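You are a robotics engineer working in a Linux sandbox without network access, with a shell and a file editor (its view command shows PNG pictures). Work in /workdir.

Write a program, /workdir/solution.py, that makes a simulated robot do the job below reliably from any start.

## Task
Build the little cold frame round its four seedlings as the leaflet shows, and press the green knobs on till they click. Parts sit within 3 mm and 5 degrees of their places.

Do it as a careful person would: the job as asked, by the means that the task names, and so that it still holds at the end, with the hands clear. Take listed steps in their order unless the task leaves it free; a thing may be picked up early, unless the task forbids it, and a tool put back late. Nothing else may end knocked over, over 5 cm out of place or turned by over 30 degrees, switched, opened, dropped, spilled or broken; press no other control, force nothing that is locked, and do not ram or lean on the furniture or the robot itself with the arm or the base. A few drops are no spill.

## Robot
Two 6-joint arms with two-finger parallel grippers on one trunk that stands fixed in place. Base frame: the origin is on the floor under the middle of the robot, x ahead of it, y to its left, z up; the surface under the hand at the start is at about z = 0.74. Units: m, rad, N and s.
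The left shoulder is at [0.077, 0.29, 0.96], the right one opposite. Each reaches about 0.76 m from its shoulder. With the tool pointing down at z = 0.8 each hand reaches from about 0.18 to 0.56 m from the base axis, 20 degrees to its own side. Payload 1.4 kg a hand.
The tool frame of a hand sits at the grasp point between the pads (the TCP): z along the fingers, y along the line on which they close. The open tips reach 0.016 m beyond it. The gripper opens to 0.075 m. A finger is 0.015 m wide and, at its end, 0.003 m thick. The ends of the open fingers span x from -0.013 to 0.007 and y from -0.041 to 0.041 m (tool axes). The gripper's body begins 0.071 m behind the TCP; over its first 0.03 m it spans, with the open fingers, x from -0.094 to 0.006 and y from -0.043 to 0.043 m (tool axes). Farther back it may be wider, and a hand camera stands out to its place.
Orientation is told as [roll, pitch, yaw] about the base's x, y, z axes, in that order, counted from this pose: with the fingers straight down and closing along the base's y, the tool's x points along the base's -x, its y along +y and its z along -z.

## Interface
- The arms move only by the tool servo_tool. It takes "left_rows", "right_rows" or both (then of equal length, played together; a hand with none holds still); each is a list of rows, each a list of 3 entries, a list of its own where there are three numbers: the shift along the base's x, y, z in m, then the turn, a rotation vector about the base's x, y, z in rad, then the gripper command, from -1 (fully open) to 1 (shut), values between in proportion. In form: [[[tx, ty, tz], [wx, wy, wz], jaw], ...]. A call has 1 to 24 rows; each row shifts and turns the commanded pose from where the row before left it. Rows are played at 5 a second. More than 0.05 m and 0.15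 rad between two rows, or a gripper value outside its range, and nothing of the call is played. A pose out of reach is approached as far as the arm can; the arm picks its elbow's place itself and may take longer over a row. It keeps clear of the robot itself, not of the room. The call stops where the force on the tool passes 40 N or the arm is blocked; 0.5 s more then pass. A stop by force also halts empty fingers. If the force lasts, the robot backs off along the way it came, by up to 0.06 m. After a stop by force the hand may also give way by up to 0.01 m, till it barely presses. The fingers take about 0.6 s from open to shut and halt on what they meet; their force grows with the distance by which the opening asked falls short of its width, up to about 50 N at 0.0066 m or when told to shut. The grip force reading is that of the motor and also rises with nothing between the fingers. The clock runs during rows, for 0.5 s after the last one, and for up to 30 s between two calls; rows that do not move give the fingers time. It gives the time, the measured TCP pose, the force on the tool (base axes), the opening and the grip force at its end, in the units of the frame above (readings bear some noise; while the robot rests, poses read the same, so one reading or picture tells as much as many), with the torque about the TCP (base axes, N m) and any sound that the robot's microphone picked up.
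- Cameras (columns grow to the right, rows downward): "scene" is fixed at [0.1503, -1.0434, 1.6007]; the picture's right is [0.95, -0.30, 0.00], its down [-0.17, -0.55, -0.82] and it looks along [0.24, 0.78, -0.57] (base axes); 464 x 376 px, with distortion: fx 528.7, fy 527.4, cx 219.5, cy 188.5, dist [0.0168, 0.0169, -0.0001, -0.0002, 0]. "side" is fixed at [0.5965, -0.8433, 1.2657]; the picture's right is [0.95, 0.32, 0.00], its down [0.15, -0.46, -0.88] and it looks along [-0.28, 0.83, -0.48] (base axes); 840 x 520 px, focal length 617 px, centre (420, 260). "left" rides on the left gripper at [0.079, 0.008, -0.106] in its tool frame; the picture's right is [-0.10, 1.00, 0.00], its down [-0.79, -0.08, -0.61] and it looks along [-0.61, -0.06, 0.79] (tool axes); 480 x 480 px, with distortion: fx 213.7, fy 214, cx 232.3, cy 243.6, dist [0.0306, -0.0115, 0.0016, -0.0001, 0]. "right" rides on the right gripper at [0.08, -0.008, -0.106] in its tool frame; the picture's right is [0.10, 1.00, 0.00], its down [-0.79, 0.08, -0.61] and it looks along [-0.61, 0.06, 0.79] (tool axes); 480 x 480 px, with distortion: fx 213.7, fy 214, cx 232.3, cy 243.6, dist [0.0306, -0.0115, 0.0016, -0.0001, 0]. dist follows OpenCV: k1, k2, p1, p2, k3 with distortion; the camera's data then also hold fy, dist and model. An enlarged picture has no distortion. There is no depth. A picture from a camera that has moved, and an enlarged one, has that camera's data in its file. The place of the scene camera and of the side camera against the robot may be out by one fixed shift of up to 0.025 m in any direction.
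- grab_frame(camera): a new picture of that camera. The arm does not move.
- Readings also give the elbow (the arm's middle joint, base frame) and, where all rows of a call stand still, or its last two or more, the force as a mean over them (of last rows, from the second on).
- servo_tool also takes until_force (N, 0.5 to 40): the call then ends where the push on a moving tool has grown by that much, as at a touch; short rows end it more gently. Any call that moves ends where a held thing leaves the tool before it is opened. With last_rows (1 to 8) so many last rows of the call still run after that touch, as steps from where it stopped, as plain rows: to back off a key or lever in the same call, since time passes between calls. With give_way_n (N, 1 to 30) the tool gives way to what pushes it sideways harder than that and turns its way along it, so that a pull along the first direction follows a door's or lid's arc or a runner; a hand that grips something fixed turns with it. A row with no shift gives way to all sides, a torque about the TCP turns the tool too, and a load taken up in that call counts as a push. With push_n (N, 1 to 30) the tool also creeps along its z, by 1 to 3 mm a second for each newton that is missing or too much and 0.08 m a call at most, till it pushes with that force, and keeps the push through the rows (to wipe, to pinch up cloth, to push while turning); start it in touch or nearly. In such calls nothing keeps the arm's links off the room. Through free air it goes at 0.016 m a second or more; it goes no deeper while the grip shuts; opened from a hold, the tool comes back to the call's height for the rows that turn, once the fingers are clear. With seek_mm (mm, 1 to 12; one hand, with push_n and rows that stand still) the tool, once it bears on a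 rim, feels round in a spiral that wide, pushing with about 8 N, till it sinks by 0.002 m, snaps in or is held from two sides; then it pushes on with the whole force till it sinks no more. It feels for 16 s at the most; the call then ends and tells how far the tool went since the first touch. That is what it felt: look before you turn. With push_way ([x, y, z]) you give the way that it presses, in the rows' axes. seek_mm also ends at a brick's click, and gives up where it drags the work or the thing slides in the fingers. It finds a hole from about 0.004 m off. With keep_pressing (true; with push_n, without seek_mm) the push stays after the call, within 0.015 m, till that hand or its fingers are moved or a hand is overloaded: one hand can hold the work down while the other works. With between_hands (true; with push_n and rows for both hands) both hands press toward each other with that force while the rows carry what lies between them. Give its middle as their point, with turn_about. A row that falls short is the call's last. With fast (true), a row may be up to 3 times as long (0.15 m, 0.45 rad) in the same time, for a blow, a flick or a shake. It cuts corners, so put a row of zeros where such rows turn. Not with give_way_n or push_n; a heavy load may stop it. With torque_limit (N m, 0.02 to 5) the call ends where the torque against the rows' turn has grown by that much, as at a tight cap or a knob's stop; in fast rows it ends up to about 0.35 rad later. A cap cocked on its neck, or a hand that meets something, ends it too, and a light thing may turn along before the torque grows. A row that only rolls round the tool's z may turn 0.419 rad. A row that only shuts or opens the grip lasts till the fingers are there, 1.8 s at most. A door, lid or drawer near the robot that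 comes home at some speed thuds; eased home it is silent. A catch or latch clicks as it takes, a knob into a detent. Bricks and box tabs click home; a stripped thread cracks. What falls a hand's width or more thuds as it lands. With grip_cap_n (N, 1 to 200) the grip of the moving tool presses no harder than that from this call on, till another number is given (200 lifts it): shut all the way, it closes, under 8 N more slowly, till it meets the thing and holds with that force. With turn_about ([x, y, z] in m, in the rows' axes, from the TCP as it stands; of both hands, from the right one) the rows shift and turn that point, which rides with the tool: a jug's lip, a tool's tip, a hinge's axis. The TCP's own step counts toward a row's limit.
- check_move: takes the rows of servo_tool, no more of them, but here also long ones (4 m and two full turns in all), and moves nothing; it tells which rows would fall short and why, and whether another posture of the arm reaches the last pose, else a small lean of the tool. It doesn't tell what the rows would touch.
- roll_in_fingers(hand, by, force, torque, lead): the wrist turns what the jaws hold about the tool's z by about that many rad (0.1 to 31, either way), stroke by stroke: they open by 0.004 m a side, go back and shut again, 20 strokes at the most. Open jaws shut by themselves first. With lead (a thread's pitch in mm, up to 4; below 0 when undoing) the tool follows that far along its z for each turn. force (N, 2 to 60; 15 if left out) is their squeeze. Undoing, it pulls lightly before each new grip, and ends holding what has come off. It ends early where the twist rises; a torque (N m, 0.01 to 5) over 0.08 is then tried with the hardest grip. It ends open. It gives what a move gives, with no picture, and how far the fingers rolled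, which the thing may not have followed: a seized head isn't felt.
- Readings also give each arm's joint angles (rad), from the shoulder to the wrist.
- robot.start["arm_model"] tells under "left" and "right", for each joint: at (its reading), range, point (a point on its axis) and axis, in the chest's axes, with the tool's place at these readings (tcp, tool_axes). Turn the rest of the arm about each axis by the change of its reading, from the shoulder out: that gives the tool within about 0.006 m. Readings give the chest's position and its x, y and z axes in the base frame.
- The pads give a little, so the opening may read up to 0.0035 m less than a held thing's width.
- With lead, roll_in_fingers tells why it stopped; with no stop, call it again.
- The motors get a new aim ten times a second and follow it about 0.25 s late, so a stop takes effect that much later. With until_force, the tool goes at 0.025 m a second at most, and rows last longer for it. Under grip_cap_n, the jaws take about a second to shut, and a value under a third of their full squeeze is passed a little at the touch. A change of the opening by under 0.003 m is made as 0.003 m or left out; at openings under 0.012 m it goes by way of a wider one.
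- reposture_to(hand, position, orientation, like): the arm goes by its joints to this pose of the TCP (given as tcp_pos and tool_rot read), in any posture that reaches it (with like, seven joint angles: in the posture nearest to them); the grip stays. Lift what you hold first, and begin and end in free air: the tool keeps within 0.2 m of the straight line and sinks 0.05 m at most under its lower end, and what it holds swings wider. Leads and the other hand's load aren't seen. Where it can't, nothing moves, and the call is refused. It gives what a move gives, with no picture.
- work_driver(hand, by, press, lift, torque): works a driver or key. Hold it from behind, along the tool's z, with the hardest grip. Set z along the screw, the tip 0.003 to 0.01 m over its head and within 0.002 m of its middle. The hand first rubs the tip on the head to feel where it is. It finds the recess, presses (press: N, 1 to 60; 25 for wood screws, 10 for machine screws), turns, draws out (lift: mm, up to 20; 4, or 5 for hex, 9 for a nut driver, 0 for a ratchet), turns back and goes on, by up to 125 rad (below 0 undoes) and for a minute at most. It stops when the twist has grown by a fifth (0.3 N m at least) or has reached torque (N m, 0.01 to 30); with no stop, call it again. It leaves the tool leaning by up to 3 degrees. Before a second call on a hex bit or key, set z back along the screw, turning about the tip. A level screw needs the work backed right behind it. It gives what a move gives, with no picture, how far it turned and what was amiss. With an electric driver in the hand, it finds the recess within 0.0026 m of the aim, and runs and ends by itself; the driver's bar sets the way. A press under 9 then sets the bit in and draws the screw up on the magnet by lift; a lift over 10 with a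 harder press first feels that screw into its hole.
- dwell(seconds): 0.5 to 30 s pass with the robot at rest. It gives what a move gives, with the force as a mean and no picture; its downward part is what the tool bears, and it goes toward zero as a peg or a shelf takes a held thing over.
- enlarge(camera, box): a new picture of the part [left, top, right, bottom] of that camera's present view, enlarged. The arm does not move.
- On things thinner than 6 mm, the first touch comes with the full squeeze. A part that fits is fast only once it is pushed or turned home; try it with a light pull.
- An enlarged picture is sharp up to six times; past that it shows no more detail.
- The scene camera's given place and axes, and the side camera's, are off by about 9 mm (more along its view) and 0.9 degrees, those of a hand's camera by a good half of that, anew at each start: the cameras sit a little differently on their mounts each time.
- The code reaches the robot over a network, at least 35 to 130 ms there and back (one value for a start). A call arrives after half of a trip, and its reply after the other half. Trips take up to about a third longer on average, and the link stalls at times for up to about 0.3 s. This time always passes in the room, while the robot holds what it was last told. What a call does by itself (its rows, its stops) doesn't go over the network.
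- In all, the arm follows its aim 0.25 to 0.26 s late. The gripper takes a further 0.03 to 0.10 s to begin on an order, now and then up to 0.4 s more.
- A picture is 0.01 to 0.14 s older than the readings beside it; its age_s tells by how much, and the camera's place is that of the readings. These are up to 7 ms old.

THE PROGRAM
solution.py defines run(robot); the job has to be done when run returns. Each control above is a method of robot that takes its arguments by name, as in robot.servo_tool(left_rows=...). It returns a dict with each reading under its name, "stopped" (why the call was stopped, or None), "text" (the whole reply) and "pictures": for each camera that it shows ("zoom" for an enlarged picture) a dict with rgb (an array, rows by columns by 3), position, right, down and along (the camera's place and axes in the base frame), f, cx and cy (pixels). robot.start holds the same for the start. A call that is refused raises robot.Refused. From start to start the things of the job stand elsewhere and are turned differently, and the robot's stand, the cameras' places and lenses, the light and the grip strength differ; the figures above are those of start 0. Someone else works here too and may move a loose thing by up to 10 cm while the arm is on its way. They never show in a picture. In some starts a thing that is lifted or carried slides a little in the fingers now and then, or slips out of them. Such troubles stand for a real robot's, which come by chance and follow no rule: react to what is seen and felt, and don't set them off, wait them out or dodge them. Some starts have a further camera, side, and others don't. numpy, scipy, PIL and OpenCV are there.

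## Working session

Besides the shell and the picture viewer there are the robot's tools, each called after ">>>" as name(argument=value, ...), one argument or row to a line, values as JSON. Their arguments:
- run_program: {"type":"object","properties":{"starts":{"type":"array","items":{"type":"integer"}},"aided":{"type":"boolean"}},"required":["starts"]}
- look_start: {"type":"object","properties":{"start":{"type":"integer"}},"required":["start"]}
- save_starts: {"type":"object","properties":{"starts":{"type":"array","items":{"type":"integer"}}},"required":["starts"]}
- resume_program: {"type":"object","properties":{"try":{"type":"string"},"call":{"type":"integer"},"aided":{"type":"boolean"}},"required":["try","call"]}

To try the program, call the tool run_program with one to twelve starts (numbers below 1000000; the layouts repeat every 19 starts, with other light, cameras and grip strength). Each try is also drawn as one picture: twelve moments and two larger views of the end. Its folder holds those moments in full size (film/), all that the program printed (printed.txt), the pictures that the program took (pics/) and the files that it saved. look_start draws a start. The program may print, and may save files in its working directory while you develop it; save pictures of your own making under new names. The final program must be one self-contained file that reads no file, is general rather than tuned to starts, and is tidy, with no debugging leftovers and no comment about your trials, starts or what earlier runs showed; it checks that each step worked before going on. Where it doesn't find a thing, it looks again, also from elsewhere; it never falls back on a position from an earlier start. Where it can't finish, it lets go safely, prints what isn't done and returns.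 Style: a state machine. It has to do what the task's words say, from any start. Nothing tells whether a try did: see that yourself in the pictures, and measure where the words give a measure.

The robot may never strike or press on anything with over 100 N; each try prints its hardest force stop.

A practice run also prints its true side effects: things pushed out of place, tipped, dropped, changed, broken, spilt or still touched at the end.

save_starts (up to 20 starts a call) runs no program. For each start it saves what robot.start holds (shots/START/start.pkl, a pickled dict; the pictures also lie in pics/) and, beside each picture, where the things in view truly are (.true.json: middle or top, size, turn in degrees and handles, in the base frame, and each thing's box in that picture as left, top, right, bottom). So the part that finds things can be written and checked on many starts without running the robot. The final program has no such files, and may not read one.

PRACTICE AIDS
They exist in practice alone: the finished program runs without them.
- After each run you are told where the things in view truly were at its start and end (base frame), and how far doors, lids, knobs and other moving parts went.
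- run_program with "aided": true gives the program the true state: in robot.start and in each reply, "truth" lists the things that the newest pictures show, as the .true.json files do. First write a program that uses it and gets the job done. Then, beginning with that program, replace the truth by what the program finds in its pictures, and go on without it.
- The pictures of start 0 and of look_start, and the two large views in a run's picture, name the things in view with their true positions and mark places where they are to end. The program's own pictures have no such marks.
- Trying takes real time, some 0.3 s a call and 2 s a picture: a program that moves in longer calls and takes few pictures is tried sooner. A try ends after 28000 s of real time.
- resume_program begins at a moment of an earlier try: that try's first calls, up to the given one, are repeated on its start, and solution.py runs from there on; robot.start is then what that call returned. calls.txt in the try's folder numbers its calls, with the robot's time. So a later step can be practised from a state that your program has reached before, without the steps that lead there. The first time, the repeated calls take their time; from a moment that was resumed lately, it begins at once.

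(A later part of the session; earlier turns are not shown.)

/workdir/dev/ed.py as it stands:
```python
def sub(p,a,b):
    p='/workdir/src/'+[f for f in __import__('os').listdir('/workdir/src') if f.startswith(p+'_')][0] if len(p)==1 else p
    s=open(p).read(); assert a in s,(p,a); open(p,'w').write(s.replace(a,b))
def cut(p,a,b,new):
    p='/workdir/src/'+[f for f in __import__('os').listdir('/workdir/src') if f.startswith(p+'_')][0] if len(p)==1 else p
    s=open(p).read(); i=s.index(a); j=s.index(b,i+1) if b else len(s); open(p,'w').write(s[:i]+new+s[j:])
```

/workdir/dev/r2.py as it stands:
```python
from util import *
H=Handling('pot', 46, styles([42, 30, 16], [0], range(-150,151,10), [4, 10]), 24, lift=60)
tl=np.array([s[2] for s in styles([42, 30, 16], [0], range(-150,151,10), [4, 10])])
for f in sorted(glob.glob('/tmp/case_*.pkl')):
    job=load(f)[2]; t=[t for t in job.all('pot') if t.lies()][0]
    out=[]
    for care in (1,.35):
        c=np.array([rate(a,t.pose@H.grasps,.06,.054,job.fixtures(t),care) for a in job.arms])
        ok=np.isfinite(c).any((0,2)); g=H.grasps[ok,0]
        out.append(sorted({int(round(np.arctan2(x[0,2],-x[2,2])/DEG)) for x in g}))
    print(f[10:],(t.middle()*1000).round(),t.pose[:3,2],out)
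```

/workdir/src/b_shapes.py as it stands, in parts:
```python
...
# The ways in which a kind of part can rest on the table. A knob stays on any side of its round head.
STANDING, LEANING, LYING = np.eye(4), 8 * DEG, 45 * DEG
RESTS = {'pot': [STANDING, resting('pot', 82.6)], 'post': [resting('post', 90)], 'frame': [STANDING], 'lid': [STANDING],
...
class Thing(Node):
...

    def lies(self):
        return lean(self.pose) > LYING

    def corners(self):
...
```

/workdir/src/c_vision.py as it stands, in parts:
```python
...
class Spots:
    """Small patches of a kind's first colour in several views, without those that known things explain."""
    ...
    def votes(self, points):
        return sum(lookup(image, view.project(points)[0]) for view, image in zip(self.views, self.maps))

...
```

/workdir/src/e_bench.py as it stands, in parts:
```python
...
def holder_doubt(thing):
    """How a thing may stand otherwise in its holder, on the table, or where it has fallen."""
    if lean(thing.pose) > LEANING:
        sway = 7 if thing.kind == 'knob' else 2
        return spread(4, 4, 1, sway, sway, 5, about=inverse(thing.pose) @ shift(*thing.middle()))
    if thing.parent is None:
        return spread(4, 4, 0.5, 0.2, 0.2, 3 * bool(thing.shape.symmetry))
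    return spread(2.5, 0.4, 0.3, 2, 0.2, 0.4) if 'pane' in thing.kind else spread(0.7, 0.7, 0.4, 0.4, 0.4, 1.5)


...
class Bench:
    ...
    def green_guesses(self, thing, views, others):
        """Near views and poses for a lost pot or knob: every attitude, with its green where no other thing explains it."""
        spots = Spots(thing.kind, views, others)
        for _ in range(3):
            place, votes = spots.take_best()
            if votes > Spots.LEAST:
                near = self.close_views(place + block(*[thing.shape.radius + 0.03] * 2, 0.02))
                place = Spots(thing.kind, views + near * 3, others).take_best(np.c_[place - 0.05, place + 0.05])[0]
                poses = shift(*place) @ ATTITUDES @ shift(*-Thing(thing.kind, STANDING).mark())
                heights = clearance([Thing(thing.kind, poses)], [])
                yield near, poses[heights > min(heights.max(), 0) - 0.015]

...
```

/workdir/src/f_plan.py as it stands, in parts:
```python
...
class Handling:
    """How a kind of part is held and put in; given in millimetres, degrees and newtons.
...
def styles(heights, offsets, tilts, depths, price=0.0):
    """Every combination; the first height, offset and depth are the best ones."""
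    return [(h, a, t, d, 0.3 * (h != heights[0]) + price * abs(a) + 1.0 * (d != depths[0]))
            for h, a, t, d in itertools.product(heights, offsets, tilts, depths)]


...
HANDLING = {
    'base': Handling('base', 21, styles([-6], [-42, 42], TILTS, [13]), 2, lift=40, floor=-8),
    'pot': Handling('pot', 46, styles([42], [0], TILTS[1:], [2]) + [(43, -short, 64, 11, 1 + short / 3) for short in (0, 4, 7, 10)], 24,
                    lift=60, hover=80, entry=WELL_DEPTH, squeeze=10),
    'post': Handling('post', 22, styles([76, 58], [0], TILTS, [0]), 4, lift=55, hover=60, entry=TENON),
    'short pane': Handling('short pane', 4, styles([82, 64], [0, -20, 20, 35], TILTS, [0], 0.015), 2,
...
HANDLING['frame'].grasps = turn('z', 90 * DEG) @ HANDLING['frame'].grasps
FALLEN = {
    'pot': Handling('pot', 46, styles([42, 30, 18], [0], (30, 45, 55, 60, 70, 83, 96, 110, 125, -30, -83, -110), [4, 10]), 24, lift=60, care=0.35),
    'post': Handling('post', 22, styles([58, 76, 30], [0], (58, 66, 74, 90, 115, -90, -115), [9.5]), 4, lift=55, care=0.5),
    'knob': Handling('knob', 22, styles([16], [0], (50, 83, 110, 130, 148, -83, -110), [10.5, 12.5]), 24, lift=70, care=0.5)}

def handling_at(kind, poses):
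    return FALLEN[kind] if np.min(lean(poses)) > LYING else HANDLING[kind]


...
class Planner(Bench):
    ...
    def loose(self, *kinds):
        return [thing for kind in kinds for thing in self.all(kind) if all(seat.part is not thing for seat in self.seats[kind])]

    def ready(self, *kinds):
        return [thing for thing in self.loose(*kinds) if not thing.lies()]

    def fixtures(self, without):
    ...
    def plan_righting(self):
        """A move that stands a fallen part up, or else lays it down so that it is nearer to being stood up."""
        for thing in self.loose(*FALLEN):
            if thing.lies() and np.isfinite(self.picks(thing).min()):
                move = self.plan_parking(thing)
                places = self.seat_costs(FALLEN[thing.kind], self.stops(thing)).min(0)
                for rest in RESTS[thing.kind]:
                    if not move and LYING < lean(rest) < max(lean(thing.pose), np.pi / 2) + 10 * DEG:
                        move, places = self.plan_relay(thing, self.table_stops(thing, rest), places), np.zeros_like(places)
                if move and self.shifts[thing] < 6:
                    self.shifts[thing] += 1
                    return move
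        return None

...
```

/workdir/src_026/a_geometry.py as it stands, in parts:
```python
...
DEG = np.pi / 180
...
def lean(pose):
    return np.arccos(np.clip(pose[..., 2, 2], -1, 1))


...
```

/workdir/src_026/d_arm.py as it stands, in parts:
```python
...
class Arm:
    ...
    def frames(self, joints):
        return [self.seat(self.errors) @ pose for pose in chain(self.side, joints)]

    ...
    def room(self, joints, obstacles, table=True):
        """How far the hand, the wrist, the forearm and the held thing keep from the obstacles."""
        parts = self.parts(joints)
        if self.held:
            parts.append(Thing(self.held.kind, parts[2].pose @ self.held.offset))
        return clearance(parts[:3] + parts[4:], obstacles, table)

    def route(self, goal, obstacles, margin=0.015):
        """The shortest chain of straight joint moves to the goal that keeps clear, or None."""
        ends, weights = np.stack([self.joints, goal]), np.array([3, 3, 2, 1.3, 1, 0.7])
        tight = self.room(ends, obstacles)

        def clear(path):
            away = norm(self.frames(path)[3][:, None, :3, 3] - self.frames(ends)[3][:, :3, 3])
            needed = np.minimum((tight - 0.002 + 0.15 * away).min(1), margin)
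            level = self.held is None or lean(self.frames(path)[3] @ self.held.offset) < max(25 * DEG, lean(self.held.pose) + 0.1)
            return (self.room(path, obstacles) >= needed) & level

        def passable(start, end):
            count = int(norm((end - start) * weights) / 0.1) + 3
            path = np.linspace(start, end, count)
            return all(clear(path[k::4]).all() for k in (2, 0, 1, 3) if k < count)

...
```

View /workdir/view/a.png

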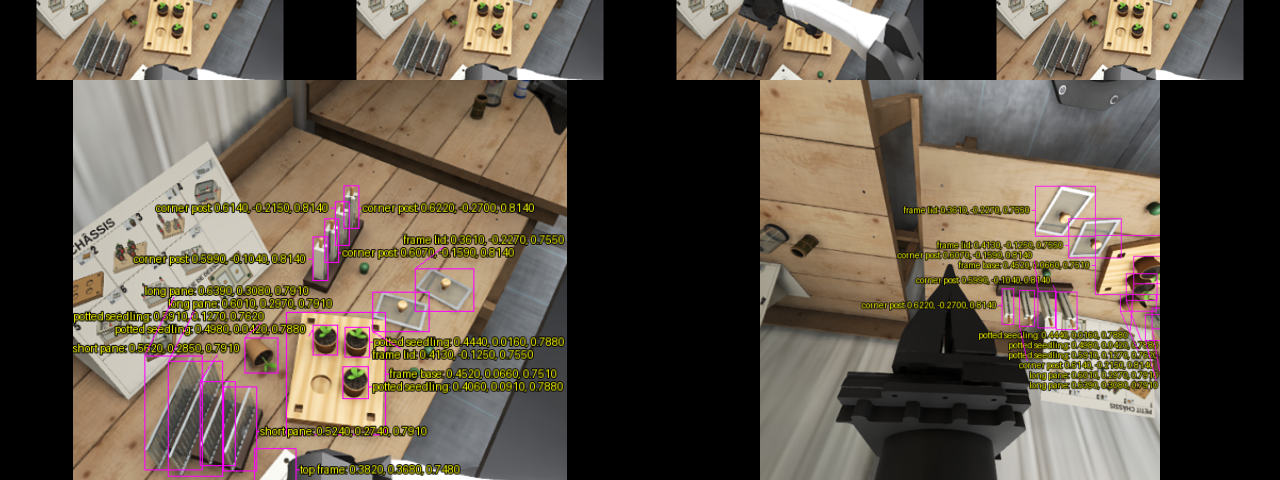

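```bash
cd /workdir/dev; . ./env.sh; cat > /tmp/e.py <<'EOF'
from ed import *
sub('b','STANDING, LEANING, LYING = np.eye(4), 8 * DEG, 45 * DEG','STANDING, LEANING = np.eye(4), 8 * DEG')
sub('b','''    def lies(self):
        return lean(self.pose) > LYING
''','''    def leans(self):
        return lean(self.pose) > LEANING
''')
sub('e','''    if lean(thing.pose) > LEANING:
        sway''','''    if thing.leans():
        sway''')
cut('f',"FALLEN = {","    'post': Handling('post', 22, styles([58, 76, 30]",'''POT_TILTS = (0, 15, 30, 45, 55, 60, 70, 83, 96, 110, 128, -20, -35, -50, -65, -83, -110)
FALLEN = {
    'pot': Handling('pot', 46, styles([42, 28], [0], POT_TILTS, [4, 10]), 24, lift=60, care=0.5),
''')
sub('f','(58, 66, 74, 90, 115, -90, -115)','(0, 30, 58, 66, 74, 90, 115, -60, -90, -115)')
sub('f','(50, 83, 110, 130, 148, -83, -110)','(0, 25, 50, 83, 110, 130, 148, -50, -83, -110)')
sub('f','return FALLEN[kind] if np.min(lean(poses)) > LYING else HANDLING[kind]','return FALLEN[kind] if kind in FALLEN and np.min(lean(poses)) > LEANING else HANDLING[kind]')
sub('f','''    def ready(self, *kinds):
        return [thing for thing in self.loose(*kinds) if not thing.lies()]
''','''    def fallen(self):
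        return [thing for thing in self.loose(*FALLEN) if thing.leans()]

    def ready(self, *kinds):
        return [thing for thing in self.loose(*kinds) if thing not in self.fallen()]
''')
sub('f','''        for thing in self.loose(*FALLEN):
            if thing.lies() and np.isfinite''','''        for thing in self.fallen():
            if np.isfinite''')
sub('f','''        for thing in self.loose(*FALLEN):
            if lean(thing.pose) > LEANING and not np.isfinite''','''        for thing in self.fallen():
            if not np.isfinite''')
sub('f','LYING < lean(rest)','LEANING < lean(rest)')
sub('d','''        tight = self.room(ends, obstacles)
''','''        tight = self.room(ends, obstacles)

        def tilt(path):
            return lean(self.frames(path)[3] @ self.held.offset) if self.held else np.zeros(1)
''')
cut('d','''            level = self.held is None or''','''        def passable''','''            return (self.room(path, obstacles) >= needed) & (tilt(path) < max(25 * DEG, 1.5 * tilt(ends).max()))

''')
sub('e','''                yield near, poses[heights''','''                if Spots(thing.kind, near).votes(place[None]) > Spots.LEAST:
                    yield near, poses[heights''')
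EOF
python /tmp/e.py; sed -i 's/\.lies()/.leans()/g' r1.py r2.py; grep -n "lies()\|LYING" ../src/*.py; cat c3.py c4.py | head -90; cat x_play.py
```

```text
from c1 import *
job,S,T=setup(24); A={a.name:a for a in job.arms}
D=pickle.load(open('/workdir/runs/027_start24/play.pkl','rb'))
print(len(D),sum(p is None for _,_,p in D))
prev={}; DD=[]
for a,q,p in D:
    d=np.sign(q-prev.get(a,PARKED)); prev[a]=q
    if p is not None: DD.append((A[a],q,p,d))
def errs():
    R=[];Q=[]
    for a,q,p,d in DD:
        R.append(step_between(job.base.pose,a.tool_at(q,a.errors)@a.mount@p))
        tool=job.base.pose@inverse(p)@inverse(a.mount)
        Q.append(a.posture(tool)[0]-q)
    return np.array(R),np.array(Q)
if __name__=='__main__':
  R,Q=errs(); print('before',np.percentile(norm(R[:,:3])*1000,[50,80,95,100]),np.percentile(norm(R[:,3:])/DEG,[50,80,95,100]))
  job.calibrate([x[:3] for x in DD],T)
  R,Q=errs(); print('after',np.percentile(norm(R[:,:3])*1000,[50,80,95,100]),np.percentile(norm(R[:,3:])/DEG,[50,80,95,100]))
  im=np.full((900,1800,3),255,np.uint8)
  for r,a in enumerate(job.arms):
    idx=[k for k,x in enumerate(DD) if x[0] is a]; q=np.array([DD[k][1] for k in idx]); d=np.array([DD[k][3] for k in idx]); L=levers(a.side,q)
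    t=chain(a.side,q)[3]; l6=np.cross(t[:,:3,2],t[:,:3,0])[:,2]*a.side
    X=np.c_[q[:,0],L,l6]; Y=(Q[idx]-np.median(Q[idx],0))/DEG
    for j in range(6):
        x0,y0=j*300,r*450; cv2.rectangle(im,(x0,y0),(x0+299,y0+449),(0,0,0)); lo,hi=X[:,j].min(),X[:,j].max()
        cv2.putText(im,'J%d %.2f..%.2f'%(j+1,lo,hi),(x0+5,y0+15),0,.5,(0,0,0))
        for g in range(-3,4): cv2.line(im,(x0,y0+225-g*70),(x0+299,y0+225-g*70),(220,220,220))
        if lo<0<hi: cv2.line(im,(int(x0+10-lo/(hi-lo)*280),y0),(int(x0+10-lo/(hi-lo)*280),y0+449),(200,200,200))
        for x,y,s in zip(X[:,j],Y[:,j],d[:,j]): cv2.circle(im,(int(x0+10+(x-lo)/(hi-lo)*280),int(y0+225-np.clip(y,-3.1,3.1)*70)),3,(0,0,255) if s>0 else (255,0,0),-1)
  cv2.imwrite('/workdir/view/a.png',im)
from c3 import *
for run,k in (('025_start24',4),('025_start24',10)):
    fr,th,vs,ot=loadfit(run,k); v=vs[0]; rack=th[0]
    a=min(job.arms,key=lambda a:abs(a.mount-v.offset).sum()); q=a.posture(v.parent.pose)[0]
    print(a.name,q,levers(a.side,q),'eye',v.pose[:3,3]*1000,'tcp',v.parent.pose[:3,3]*1000)
    p0=rack.pose.copy(); parts=[t for t in ot if t.parent is rack]
    for size in (2,.5): s=fit({rack:size*spread(4,4,.5,yaw=2)},[rack],vs,ot)
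    print(s,step_between(p0,rack.pose)*[1000,1000,1000,57,57,57])
    for size in (2,1,1): s=fit({rack:size*spread(4,4,4,1,1,1)},[rack]+parts,vs,ot)
    print(s,step_between(p0,rack.pose)*[1000,1000,1000,57,57,57])
    Q=np.array([x[1] for x in DD if x[0] is a]); print('range',Q.min(0),Q.max(0))

def probe(self):
    rng = np.random.default_rng(1); out = []
    for arm in self.arms:
        shown, distance = arm.in_sight(arm.postures, self.base.corners())
        steep = arm.cameras(arm.postures)[:, 2, 3] - TABLE > 0.45 * distance.mean(1)
        P = arm.postures[(shown.mean(1) > .7) & steep & (distance.mean(1) < 0.5)]
        L = levers(arm.side, P)[:, 2:]
        cells = collections.defaultdict(list)
        for k in rng.permutation(len(P)): cells[tuple(np.round(L[k] / .015))].append(k)
        pick = [c[i] for i in range(3) for c in cells.values() if len(c) > i]
        pick = [k for k in pick[:200] if arm.room(P[k][None], self.obstacles(arm))[0] > .03][:75]
        for _ in self.tour(arm, P[pick]):
            view = self.look(arm, self.base.corners(), 25)
            pose = self.sight_base(view)
            if pose is not None:
                pose = pose @ turn('z', np.pi * (pose[:2, 0] @ self.base.pose[:2, 0] < 0))
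            out.append((arm.name, arm.read_joints(), None if pose is None else inverse(view.pose) @ pose))
            pickle.dump(out, open('play.pkl', 'wb'))
        self.park(arm)
Job.probe = probe
```

```bash
cd /workdir; ls; wc -l src/*.py; ls runs | tail -20; df -h /workdir | tail -1; cat dev/build.py; cat dev/env.sh
```

```text
dev
pics
runs
shots
solution.py
src
src_017
src_021
src_023
src_026
start0
view
    91 src/a_geometry.py
   302 src/b_shapes.py
   276 src/c_vision.py
   310 src/d_arm.py
   369 src/e_bench.py
   358 src/f_plan.py
   448 src/g_job.py
  2154 total
026_start33
026_start34
027_start24
028_start34
029_start100
029_start101
029_start102
029_start103
029_start104
029_start105
029_start106
029_start107
030_start108
030_start109
030_start110
030_start111
030_start112
030_start113
030_start114
030_start115
/dev/vda        252G   19G   63G  23% /
import glob,re,sys
src=''.join(re.sub(r'^from [a-z]_\w+ import \*\n','\n',open(f).read()) for f in sorted(glob.glob('/workdir/src/[a-z]_*.py')))
for extra in sys.argv[1:]: src+=(extra+'\n') if '=' in extra else open(f'/workdir/dev/{extra}.py').read()
open('/workdir/solution.py','w').write(src); compile(src,'solution.py','exec'); print(src.count('\n'),'lines')
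export OMP_NUM_THREADS=1 OPENBLAS_NUM_THREADS=1 PYTHONPATH=$PYTHONPATH:/workdir/dev
```

```bash
cd /workdir; cat src/d_arm.py
```

```text
from c_vision import *

# ----------------------------------------------------------------------------
# The arms: kinematics, solids and motion.
# ----------------------------------------------------------------------------

UPPER_ARM, FOREARM, WRIST, ELBOW_BEND = 0.264, 0.2522, 0.0739, 0.2402
FINGER_TIP = shift(0.044, 0, 0.1664)
LOWER = np.array([-2.583, -1.536, 0.035, -1.536, 0.035, -2.059])
UPPER = np.array([3.019, 2.059, 3.054, 1.536, 3.107, 2.059])
DOWN = turn('y', np.pi)
SHOULDER = shift(z=0.96)
OPEN = 0.075
STIFFNESS = np.array([300, 330, 400, 23, 23, 15])

FINGER_SECTIONS = [((-8, 7), 3, 16), ((-23, 8), 5, -2), ((-40, 10), 8, -20), ((-58, 11), 14, -35),
                   ((-92, 13), 18, -49), ((-92, 13), 18, -62)]
FINGER = Shape([np.vstack([grid(x, (0, y), [z]) for x, y, z in pair]) for pair in zip(FINGER_SECTIONS, FINGER_SECTIONS[1:])], spacing=7)
FINGER_EDGES = Shape([block(1, 1, (-61, -60))],
                     [line((5.95, 2.88, 13), (5.9, 5.6, -2), ANY, 1), line((3, 0, 14.2), (-4, 0, 14.2), ANY, 1),
                      line((-7.14, 0, 12), (-17.8, 0, 0), ANY, 1), line((4.55, 1.2, 16), (4.55, 1.9, 16), ANY, 0.15)])
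PALM = Shape([block((-94, 12), 48, (-95, -53)), drum((-190, 31), (-95, 31), x=-44), block((-14, 70), 12, (-112, -100)),
              carry(shift(79, 0, -106) @ turn('y', -0.66), block(12, 20, 12))], spacing=14)
HAND_CORNERS = np.vstack(FINGER.solids + PALM.solids)
HAND_CORNERS = HAND_CORNERS[ConvexHull(HAND_CORNERS).vertices]
LINKS = [Shape([block(40, 40, (-40, 300))], spacing=40), Shape([block(42, 36, (-30, 280))], spacing=25),
         Shape([block((-92, 36), 36, (-30, 108))], spacing=20)]


def chain(side, joints):
    """Poses of the upper arm, the forearm, the wrist and the tool. The side is 1 on the right and -1 on the left."""
    q = np.moveaxis(joints, -1, 0)
    upper = shift(0.06, -0.3 * side) @ SHOULDER @ turn('z', side * q[0]) @ shift(0.02) @ turn('y', q[1])
    fore = upper @ shift(z=UPPER_ARM) @ turn('y', q[2] - ELBOW_BEND)
    wrist = fore @ shift(z=FOREARM) @ turn('y', q[3] + ELBOW_BEND)
    return upper, fore, wrist, wrist @ shift(z=WRIST) @ turn('x', side * (q[4] - np.pi / 2)) @ turn('z', side * q[5]) @ FINGER_TIP


def solve(side, tool):
    """Joint angles for a pose of the tool, and by how much the arm could stretch farther."""
    hand = inverse(shift(0.06, -0.3 * side) @ SHOULDER) @ tool @ inverse(FINGER_TIP)
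    swing = np.arctan2(hand[..., 1, 3], hand[..., 0, 3])
    hand = turn('z', -swing) @ hand
    sway, pitch = -np.arcsin(hand[..., 1, 2].clip(-1, 1)), np.arctan2(hand[..., 0, 2], hand[..., 2, 2]) % (2 * np.pi)
    roll = heading(turn('x', -sway) @ turn('y', -pitch) @ hand)
    out, up = hand[..., 0, 3] - 0.02 - WRIST * np.sin(pitch), hand[..., 2, 3] - WRIST * np.cos(pitch)
    span = np.hypot(out, up)
    elbow = np.arccos(((span ** 2 - UPPER_ARM ** 2 - FOREARM ** 2) / (2 * UPPER_ARM * FOREARM)).clip(-1, 1))
    lift = np.arctan2(out, up) - np.arctan2(FOREARM * np.sin(elbow), UPPER_ARM + FOREARM * np.cos(elbow))
    joints = [side * swing, lift, elbow + ELBOW_BEND, pitch - lift - elbow - ELBOW_BEND, side * sway + np.pi / 2, side * roll]
    return np.stack(joints, -1), UPPER_ARM + FOREARM - span


def hand_pose(point, bearing, tilt):
    """The tool at the point, leaning from the vertical so that the fingers point toward the bearing."""
    return shift(*np.moveaxis(np.asarray(point), -1, 0)) @ turn('z', bearing) @ turn('y', -tilt) @ DOWN


def finger_poses(opening):
    return shift(y=opening / 2), shift(y=-opening / 2) @ np.diag([1.0, -1.0, 1.0, 1.0])


STAND = Thing('stand', np.eye(4), shape=Shape([block((-170, 167), 440, (810, 862)), block((-75, 0), 40, (860, 1600)),
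                                               block((10, 110), (250, 350), (860, 1000)),
                                               block((10, 110), (-350, -250), (860, 1000))], spacing=200))

# What the readings leave out: joint offsets, the joints' give under the hand's weight, the seat of the
# camera, and the seat of the arm.
OFFSETS, GIVE, CAMERA_SEAT, ARM_SEAT = slice(0, 6), slice(6, 10), slice(10, 16), slice(16, 21)
ERROR_SIZES = np.array([0.02, 0.02, 0.02, 0.035, 0.025, 0.035] + [0.02] * 4 + [0.004, 0.004, 0.009] + [0.008] * 3
                       + [0.005, 0.003, 0.01, 0.01, 0.01])


def levers(side, joints):
    """How far the hand's weight hangs out from each of the four joints that bear it."""
    upper, fore, wrist, tool = chain(side, joints)
    weight = (tool @ shift(-0.04, 0, -0.1))[..., :3, 3]
    pivots = [(upper, 1), (fore, 1), (wrist, 1), (wrist @ shift(z=WRIST), 0)]
    return np.stack([np.cross(pose[..., :3, axis], weight - pose[..., :3, 3])[..., 2] * (-1 if axis else -side)
                     for pose, axis in pivots], -1)


class Arm:
    """One arm. Joints and poses are the true ones, as far as the calibration knows, unless named as read.

    The hand is a node at the tool, made anew after each move; views and the held thing ride on it.
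    """

    def __init__(self, robot, name):
        self.robot, self.name, self.side = robot, name, 1 if name == 'right' else -1
        self.reading, self.errors = robot.start, np.zeros(len(ERROR_SIZES))
        self.lens = {key: robot.start['pictures'][name][key] for key in ('f', 'cx', 'cy')}
        self.size = robot.start['pictures'][name]['rgb'].shape[0]
        self.given_mount = inverse(chain(self.side, self.read_joints())[3]) @ camera_pose(robot.start['pictures'][name])
        self.opening, self.table_colour, self.held, self.heard = self.read('width'), None, None, ''
        self.postures = self.sample_postures()
        self.renew_hand()

    def read(self, key):
        return self.reading[f'{self.name}_{key}']

    def read_joints(self):
        return np.delete(self.read('joint angles'), 2)

    def bend(self, joints, errors):
        sag = levers(self.side, joints) * errors[GIVE]
        return errors[OFFSETS] + np.insert(sag, [0, 4], 0, axis=-1)

    @staticmethod
    def seat(errors):
        return SHOULDER @ twist([*errors[ARM_SEAT], 0]) @ inverse(SHOULDER)

    def tool_at(self, read_joints, errors):
        return self.seat(errors) @ chain(self.side, read_joints + self.bend(read_joints, errors))[3]

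    def mount_at(self, errors):
        return self.given_mount @ twist(errors[CAMERA_SEAT])

    @property
    def joints(self):
        return self.read_joints() + self.bend(self.read_joints(), self.errors)

    @property
    def mount(self):
        return self.mount_at(self.errors)

    def renew_hand(self):
        self.hand = Node(self.frames(self.joints)[3])
        if self.held:
            self.held.parent = self.hand

    def frames(self, joints):
        return [self.seat(self.errors) @ pose for pose in chain(self.side, joints)]

    def as_read(self, joints):
        return joints - self.bend(joints - self.errors[OFFSETS], self.errors)

    def slack(self, joints):
        """The least angle left to a joint's stop or to the stretched elbow."""
        aim = self.as_read(joints)
        return np.minimum(np.minimum(aim - LOWER, UPPER - aim).min(-1), (aim[..., 2] - ELBOW_BEND) / 2 - 0.05)

    def posture(self, tool):
        """Joints for a pose of the tool, and their slack, which is below 0 where the pose is out of reach."""
        joints, spare = solve(self.side, inverse(self.seat(self.errors)) @ tool)
        return joints, np.where(spare > 0, self.slack(joints), spare - 0.1)

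    def sample_postures(self):
        """A stock of postures over the table to choose viewpoints from."""
        draw = np.random.default_rng(0).uniform((-1.2, 0.18, 0.83, -2.1, -0.3, -0.6), (1.4, 0.6, 1.16, 2.1, 0.9, 0.6), (40000, 6))
        swing, radius, height, bearing, tilt, sway = draw.T
        swing = swing * self.side
        points = np.stack([0.06 + radius * np.cos(swing), radius * np.sin(swing) - 0.3 * self.side, height], 1)
        joints, slack = self.posture(hand_pose(points, swing + bearing, tilt) @ turn('x', sway))
        return joints[(slack > 0.12) & (points[:, 0] > 0.22) & (abs(points[:, 1]) < 0.5)]

    def cameras(self, postures):
        return self.frames(postures)[3] @ self.mount

    def in_sight(self, postures, points):
        """For each posture and point: whether the camera has it clear of the fingers, and how far away it is."""
        cameras = self.cameras(postures)
        pixels = project(self.lens, cameras, points)[0] / self.size
        limit = np.clip(0.42 + 0.9 * (abs(pixels[..., 0] - 0.5) - 0.15), 0.42, 0.6)
        shown = (abs(pixels[..., 0] - 0.5) < 0.46) & (pixels[..., 1] > 0.04) & (pixels[..., 1] < limit)
        return shown, norm(points - cameras[:, None, :3, 3])

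    def parts(self, joints=None, opening=None):
        """The fingers, the palm and the links, as things."""
        *links, tool = self.frames(self.joints if joints is None else joints)
        fingers = finger_poses(max(self.read('width'), self.opening) if opening is None else opening)
        return ([Thing('finger', tool @ pose, shape=FINGER) for pose in fingers] + [Thing('palm', tool, shape=PALM)]
                + [Thing('link', pose, shape=shape) for pose, shape in zip(links, LINKS)])

    def servo(self, rows, **options):
        try:
            self.reading = self.robot.servo_tool(**{f'{self.name}_rows': rows}, **options)
        except self.robot.Refused as refusal:
            return str(refusal)
        self.heard += str(self.reading.get('heard') or '')
        self.renew_hand()
        return self.reading['stopped']

    def play(self, steps, speed=1.0, **options):
        """Plays steps of the commanded pose. Tells why the arm stopped, if it did."""
        jaw = float(np.clip(1 - 2 * self.opening / OPEN, -1, 1))
        rows = []
        for step in steps:
            count = int(max(norm(step[:3]) / 0.049, norm(step[3:]) / 0.147) / speed) + 1
            rows += [[(step[:3] / count).tolist(), (step[3:] / count).tolist(), jaw]] * count
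        for first in range(0, len(rows), 24):
            stop = self.servo(rows[first:first + 24], **options)
            if stop:
                return stop
        return None

    def steps_through(self, postures):
        poses = chain(self.side, self.as_read(np.vstack([self.joints, postures])))[3]
        return step_between(poses[:-1], poses[1:])

    def swing(self, legs):
        """Straight moves of the joints from posture to posture, with a short rest between them."""
        stations, postures = [self.joints, *legs], []
        for start, end in zip(stations, stations[1:]):
            path = np.linspace(start, end, 200)
            steps = self.steps_through(path)[1:]
            rows = np.cumsum(np.maximum(norm(steps[:, :3]) / 0.044, norm(steps[:, 3:]) / 0.132))
            cuts = np.searchsorted(rows, np.linspace(0, rows[-1], int(rows[-1]) + 2)[1:-1])
            postures += [*path[cuts + 1], end, end]
        return self.play(self.steps_through(postures[:-1]))

    def glide(self, steps, **options):
        """Straight moves of the hand; each step counts from where it is now."""
        return self.play(self.steps_through(self.posture(stepped(self.frames(self.joints)[3], steps))[0]), 0.6, **options)

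    def bring(self, tool, **options):
        """Takes the hand to a pose near by, sideways before downward, and nudges it till the readings show it there."""
        step = step_between(self.hand.pose, tool)
        goal = stepped(self.frames(self.joints)[3], step)
        stop = self.glide([step * (1, 1, 0, 1, 1, 1), step] if step[2] < -0.01 else [step], **options)
        for _ in range(3):
            step = step_between(self.hand.pose, goal)
            if stop or norm(step * (1, 1, 0.3, 0.06, 0.06, 0.06)) < 0.7 * MM:
                break
            stop = self.glide([step * (0.7, 0.7, 0.4, 0.7, 0.7, 0.7)], **options)
        return stop

    def rise(self, height, **options):
        return self.glide([[0, 0, height, 0, 0, 0]], **options)

    def load(self):
        return self.read('wrist_force')[2]

    def bear(self, force, anchor):
        """Presses straight down with about this force and keeps the hand over the anchor pose.

        Each joint is led by as much as it will give; else the soft wrist would swerve and drag the work along.
        """
        tool = self.frames(self.joints)[3]
        lifts = (self.frames(self.joints + 1e-4 * np.eye(6))[3][:, 2, 3] - tool[2, 3]) / 1e-4
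        lead = np.clip(self.load() - force, -6, 12) * lifts / STIFFNESS
        over = stepped(tool, step_between(tool, anchor) * (0.6, 0.6, 0, 0.6, 0.6, 0.6))
        return self.play([*self.steps_through([self.posture(over)[0] + lead]), *np.zeros((2, 6))], 0.15)

    def snap(self, points, margin):
        """A picture without distortion from the hand's camera, enlarged to the points and a margin in pixels."""
        low, high = np.zeros(2), np.full(2, float(self.size))
        if points is not None:
            pixels = project(self.lens, self.hand.pose @ self.mount, points)[0].clip(0, self.size)
            half = np.clip(np.ptp(pixels, axis=0).max() / 2 + margin, 50, self.size / 2)
            middle = np.clip((pixels.min(0) + pixels.max(0)) / 2, half, self.size - half)
            low, high = middle - half, middle + half
        return self.robot.enlarge(camera=self.name, box=[int(v) for v in (*low, *high)])['pictures']['zoom']

    def grip(self, opening, **options):
        self.opening = opening
        self.play(np.zeros((1, 6)), **options)

    def room(self, joints, obstacles, table=True):
        """How far the hand, the wrist, the forearm and the held thing keep from the obstacles."""
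        parts = self.parts(joints)
        if self.held:
            parts.append(Thing(self.held.kind, parts[2].pose @ self.held.offset))
        return clearance(parts[:3] + parts[4:], obstacles, table)

    def route(self, goal, obstacles, margin=0.015):
        """The shortest chain of straight joint moves to the goal that keeps clear, or None."""
        ends, weights = np.stack([self.joints, goal]), np.array([3, 3, 2, 1.3, 1, 0.7])
        tight = self.room(ends, obstacles)

        def tilt(path):
            return lean(self.frames(path)[3] @ self.held.offset) if self.held else np.zeros(1)

        def clear(path):
            away = norm(self.frames(path)[3][:, None, :3, 3] - self.frames(ends)[3][:, :3, 3])
            needed = np.minimum((tight - 0.002 + 0.15 * away).min(1), margin)
            return (self.room(path, obstacles) >= needed) & (tilt(path) < max(25 * DEG, 1.5 * tilt(ends).max()))

        def passable(start, end):
            count = int(norm((end - start) * weights) / 0.1) + 3
            path = np.linspace(start, end, count)
            return all(clear(path[k::4]).all() for k in (2, 0, 1, 3) if k < count)

        if passable(*ends):
            return [goal]
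        random = np.random.default_rng(0)
        for scatter in (0.06, 0.15, 0.3):
            blend = random.uniform(-0.3, 1.3, (150, 1)).clip(0, 1)
            nodes = ends[0] + blend * (ends[1] - ends[0]) + random.normal(0, scatter, (150, 6)) / weights * 2
            nodes[:, 1:3] -= random.uniform(0, 0.25 + scatter, (150, 2)) * (1, 0.5)
            nodes = nodes[self.slack(nodes) > 0.02]
            nodes = np.vstack([ends, nodes[clear(nodes)][:60]])
            lengths, checked = norm((nodes[:, None] - nodes) * weights) + 0.5, {(0, 1): False}
            lengths[0, 1] = np.inf
            while len(checked) < 150:
                before = dijkstra(lengths, indices=0, return_predecessors=True)[1]
                order = [1]
                while order[0] > 0:
                    order.insert(0, before[order[0]])
                if order[0] < 0:
                    break
                for leg in zip(order, order[1:]):
                    if leg not in checked:
                        checked[leg] = passable(*nodes[list(leg)])
                    if not checked[leg]:
                        lengths[leg] = np.inf
                        break
                else:
                    return list(nodes[order[1:]])
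        return None
```

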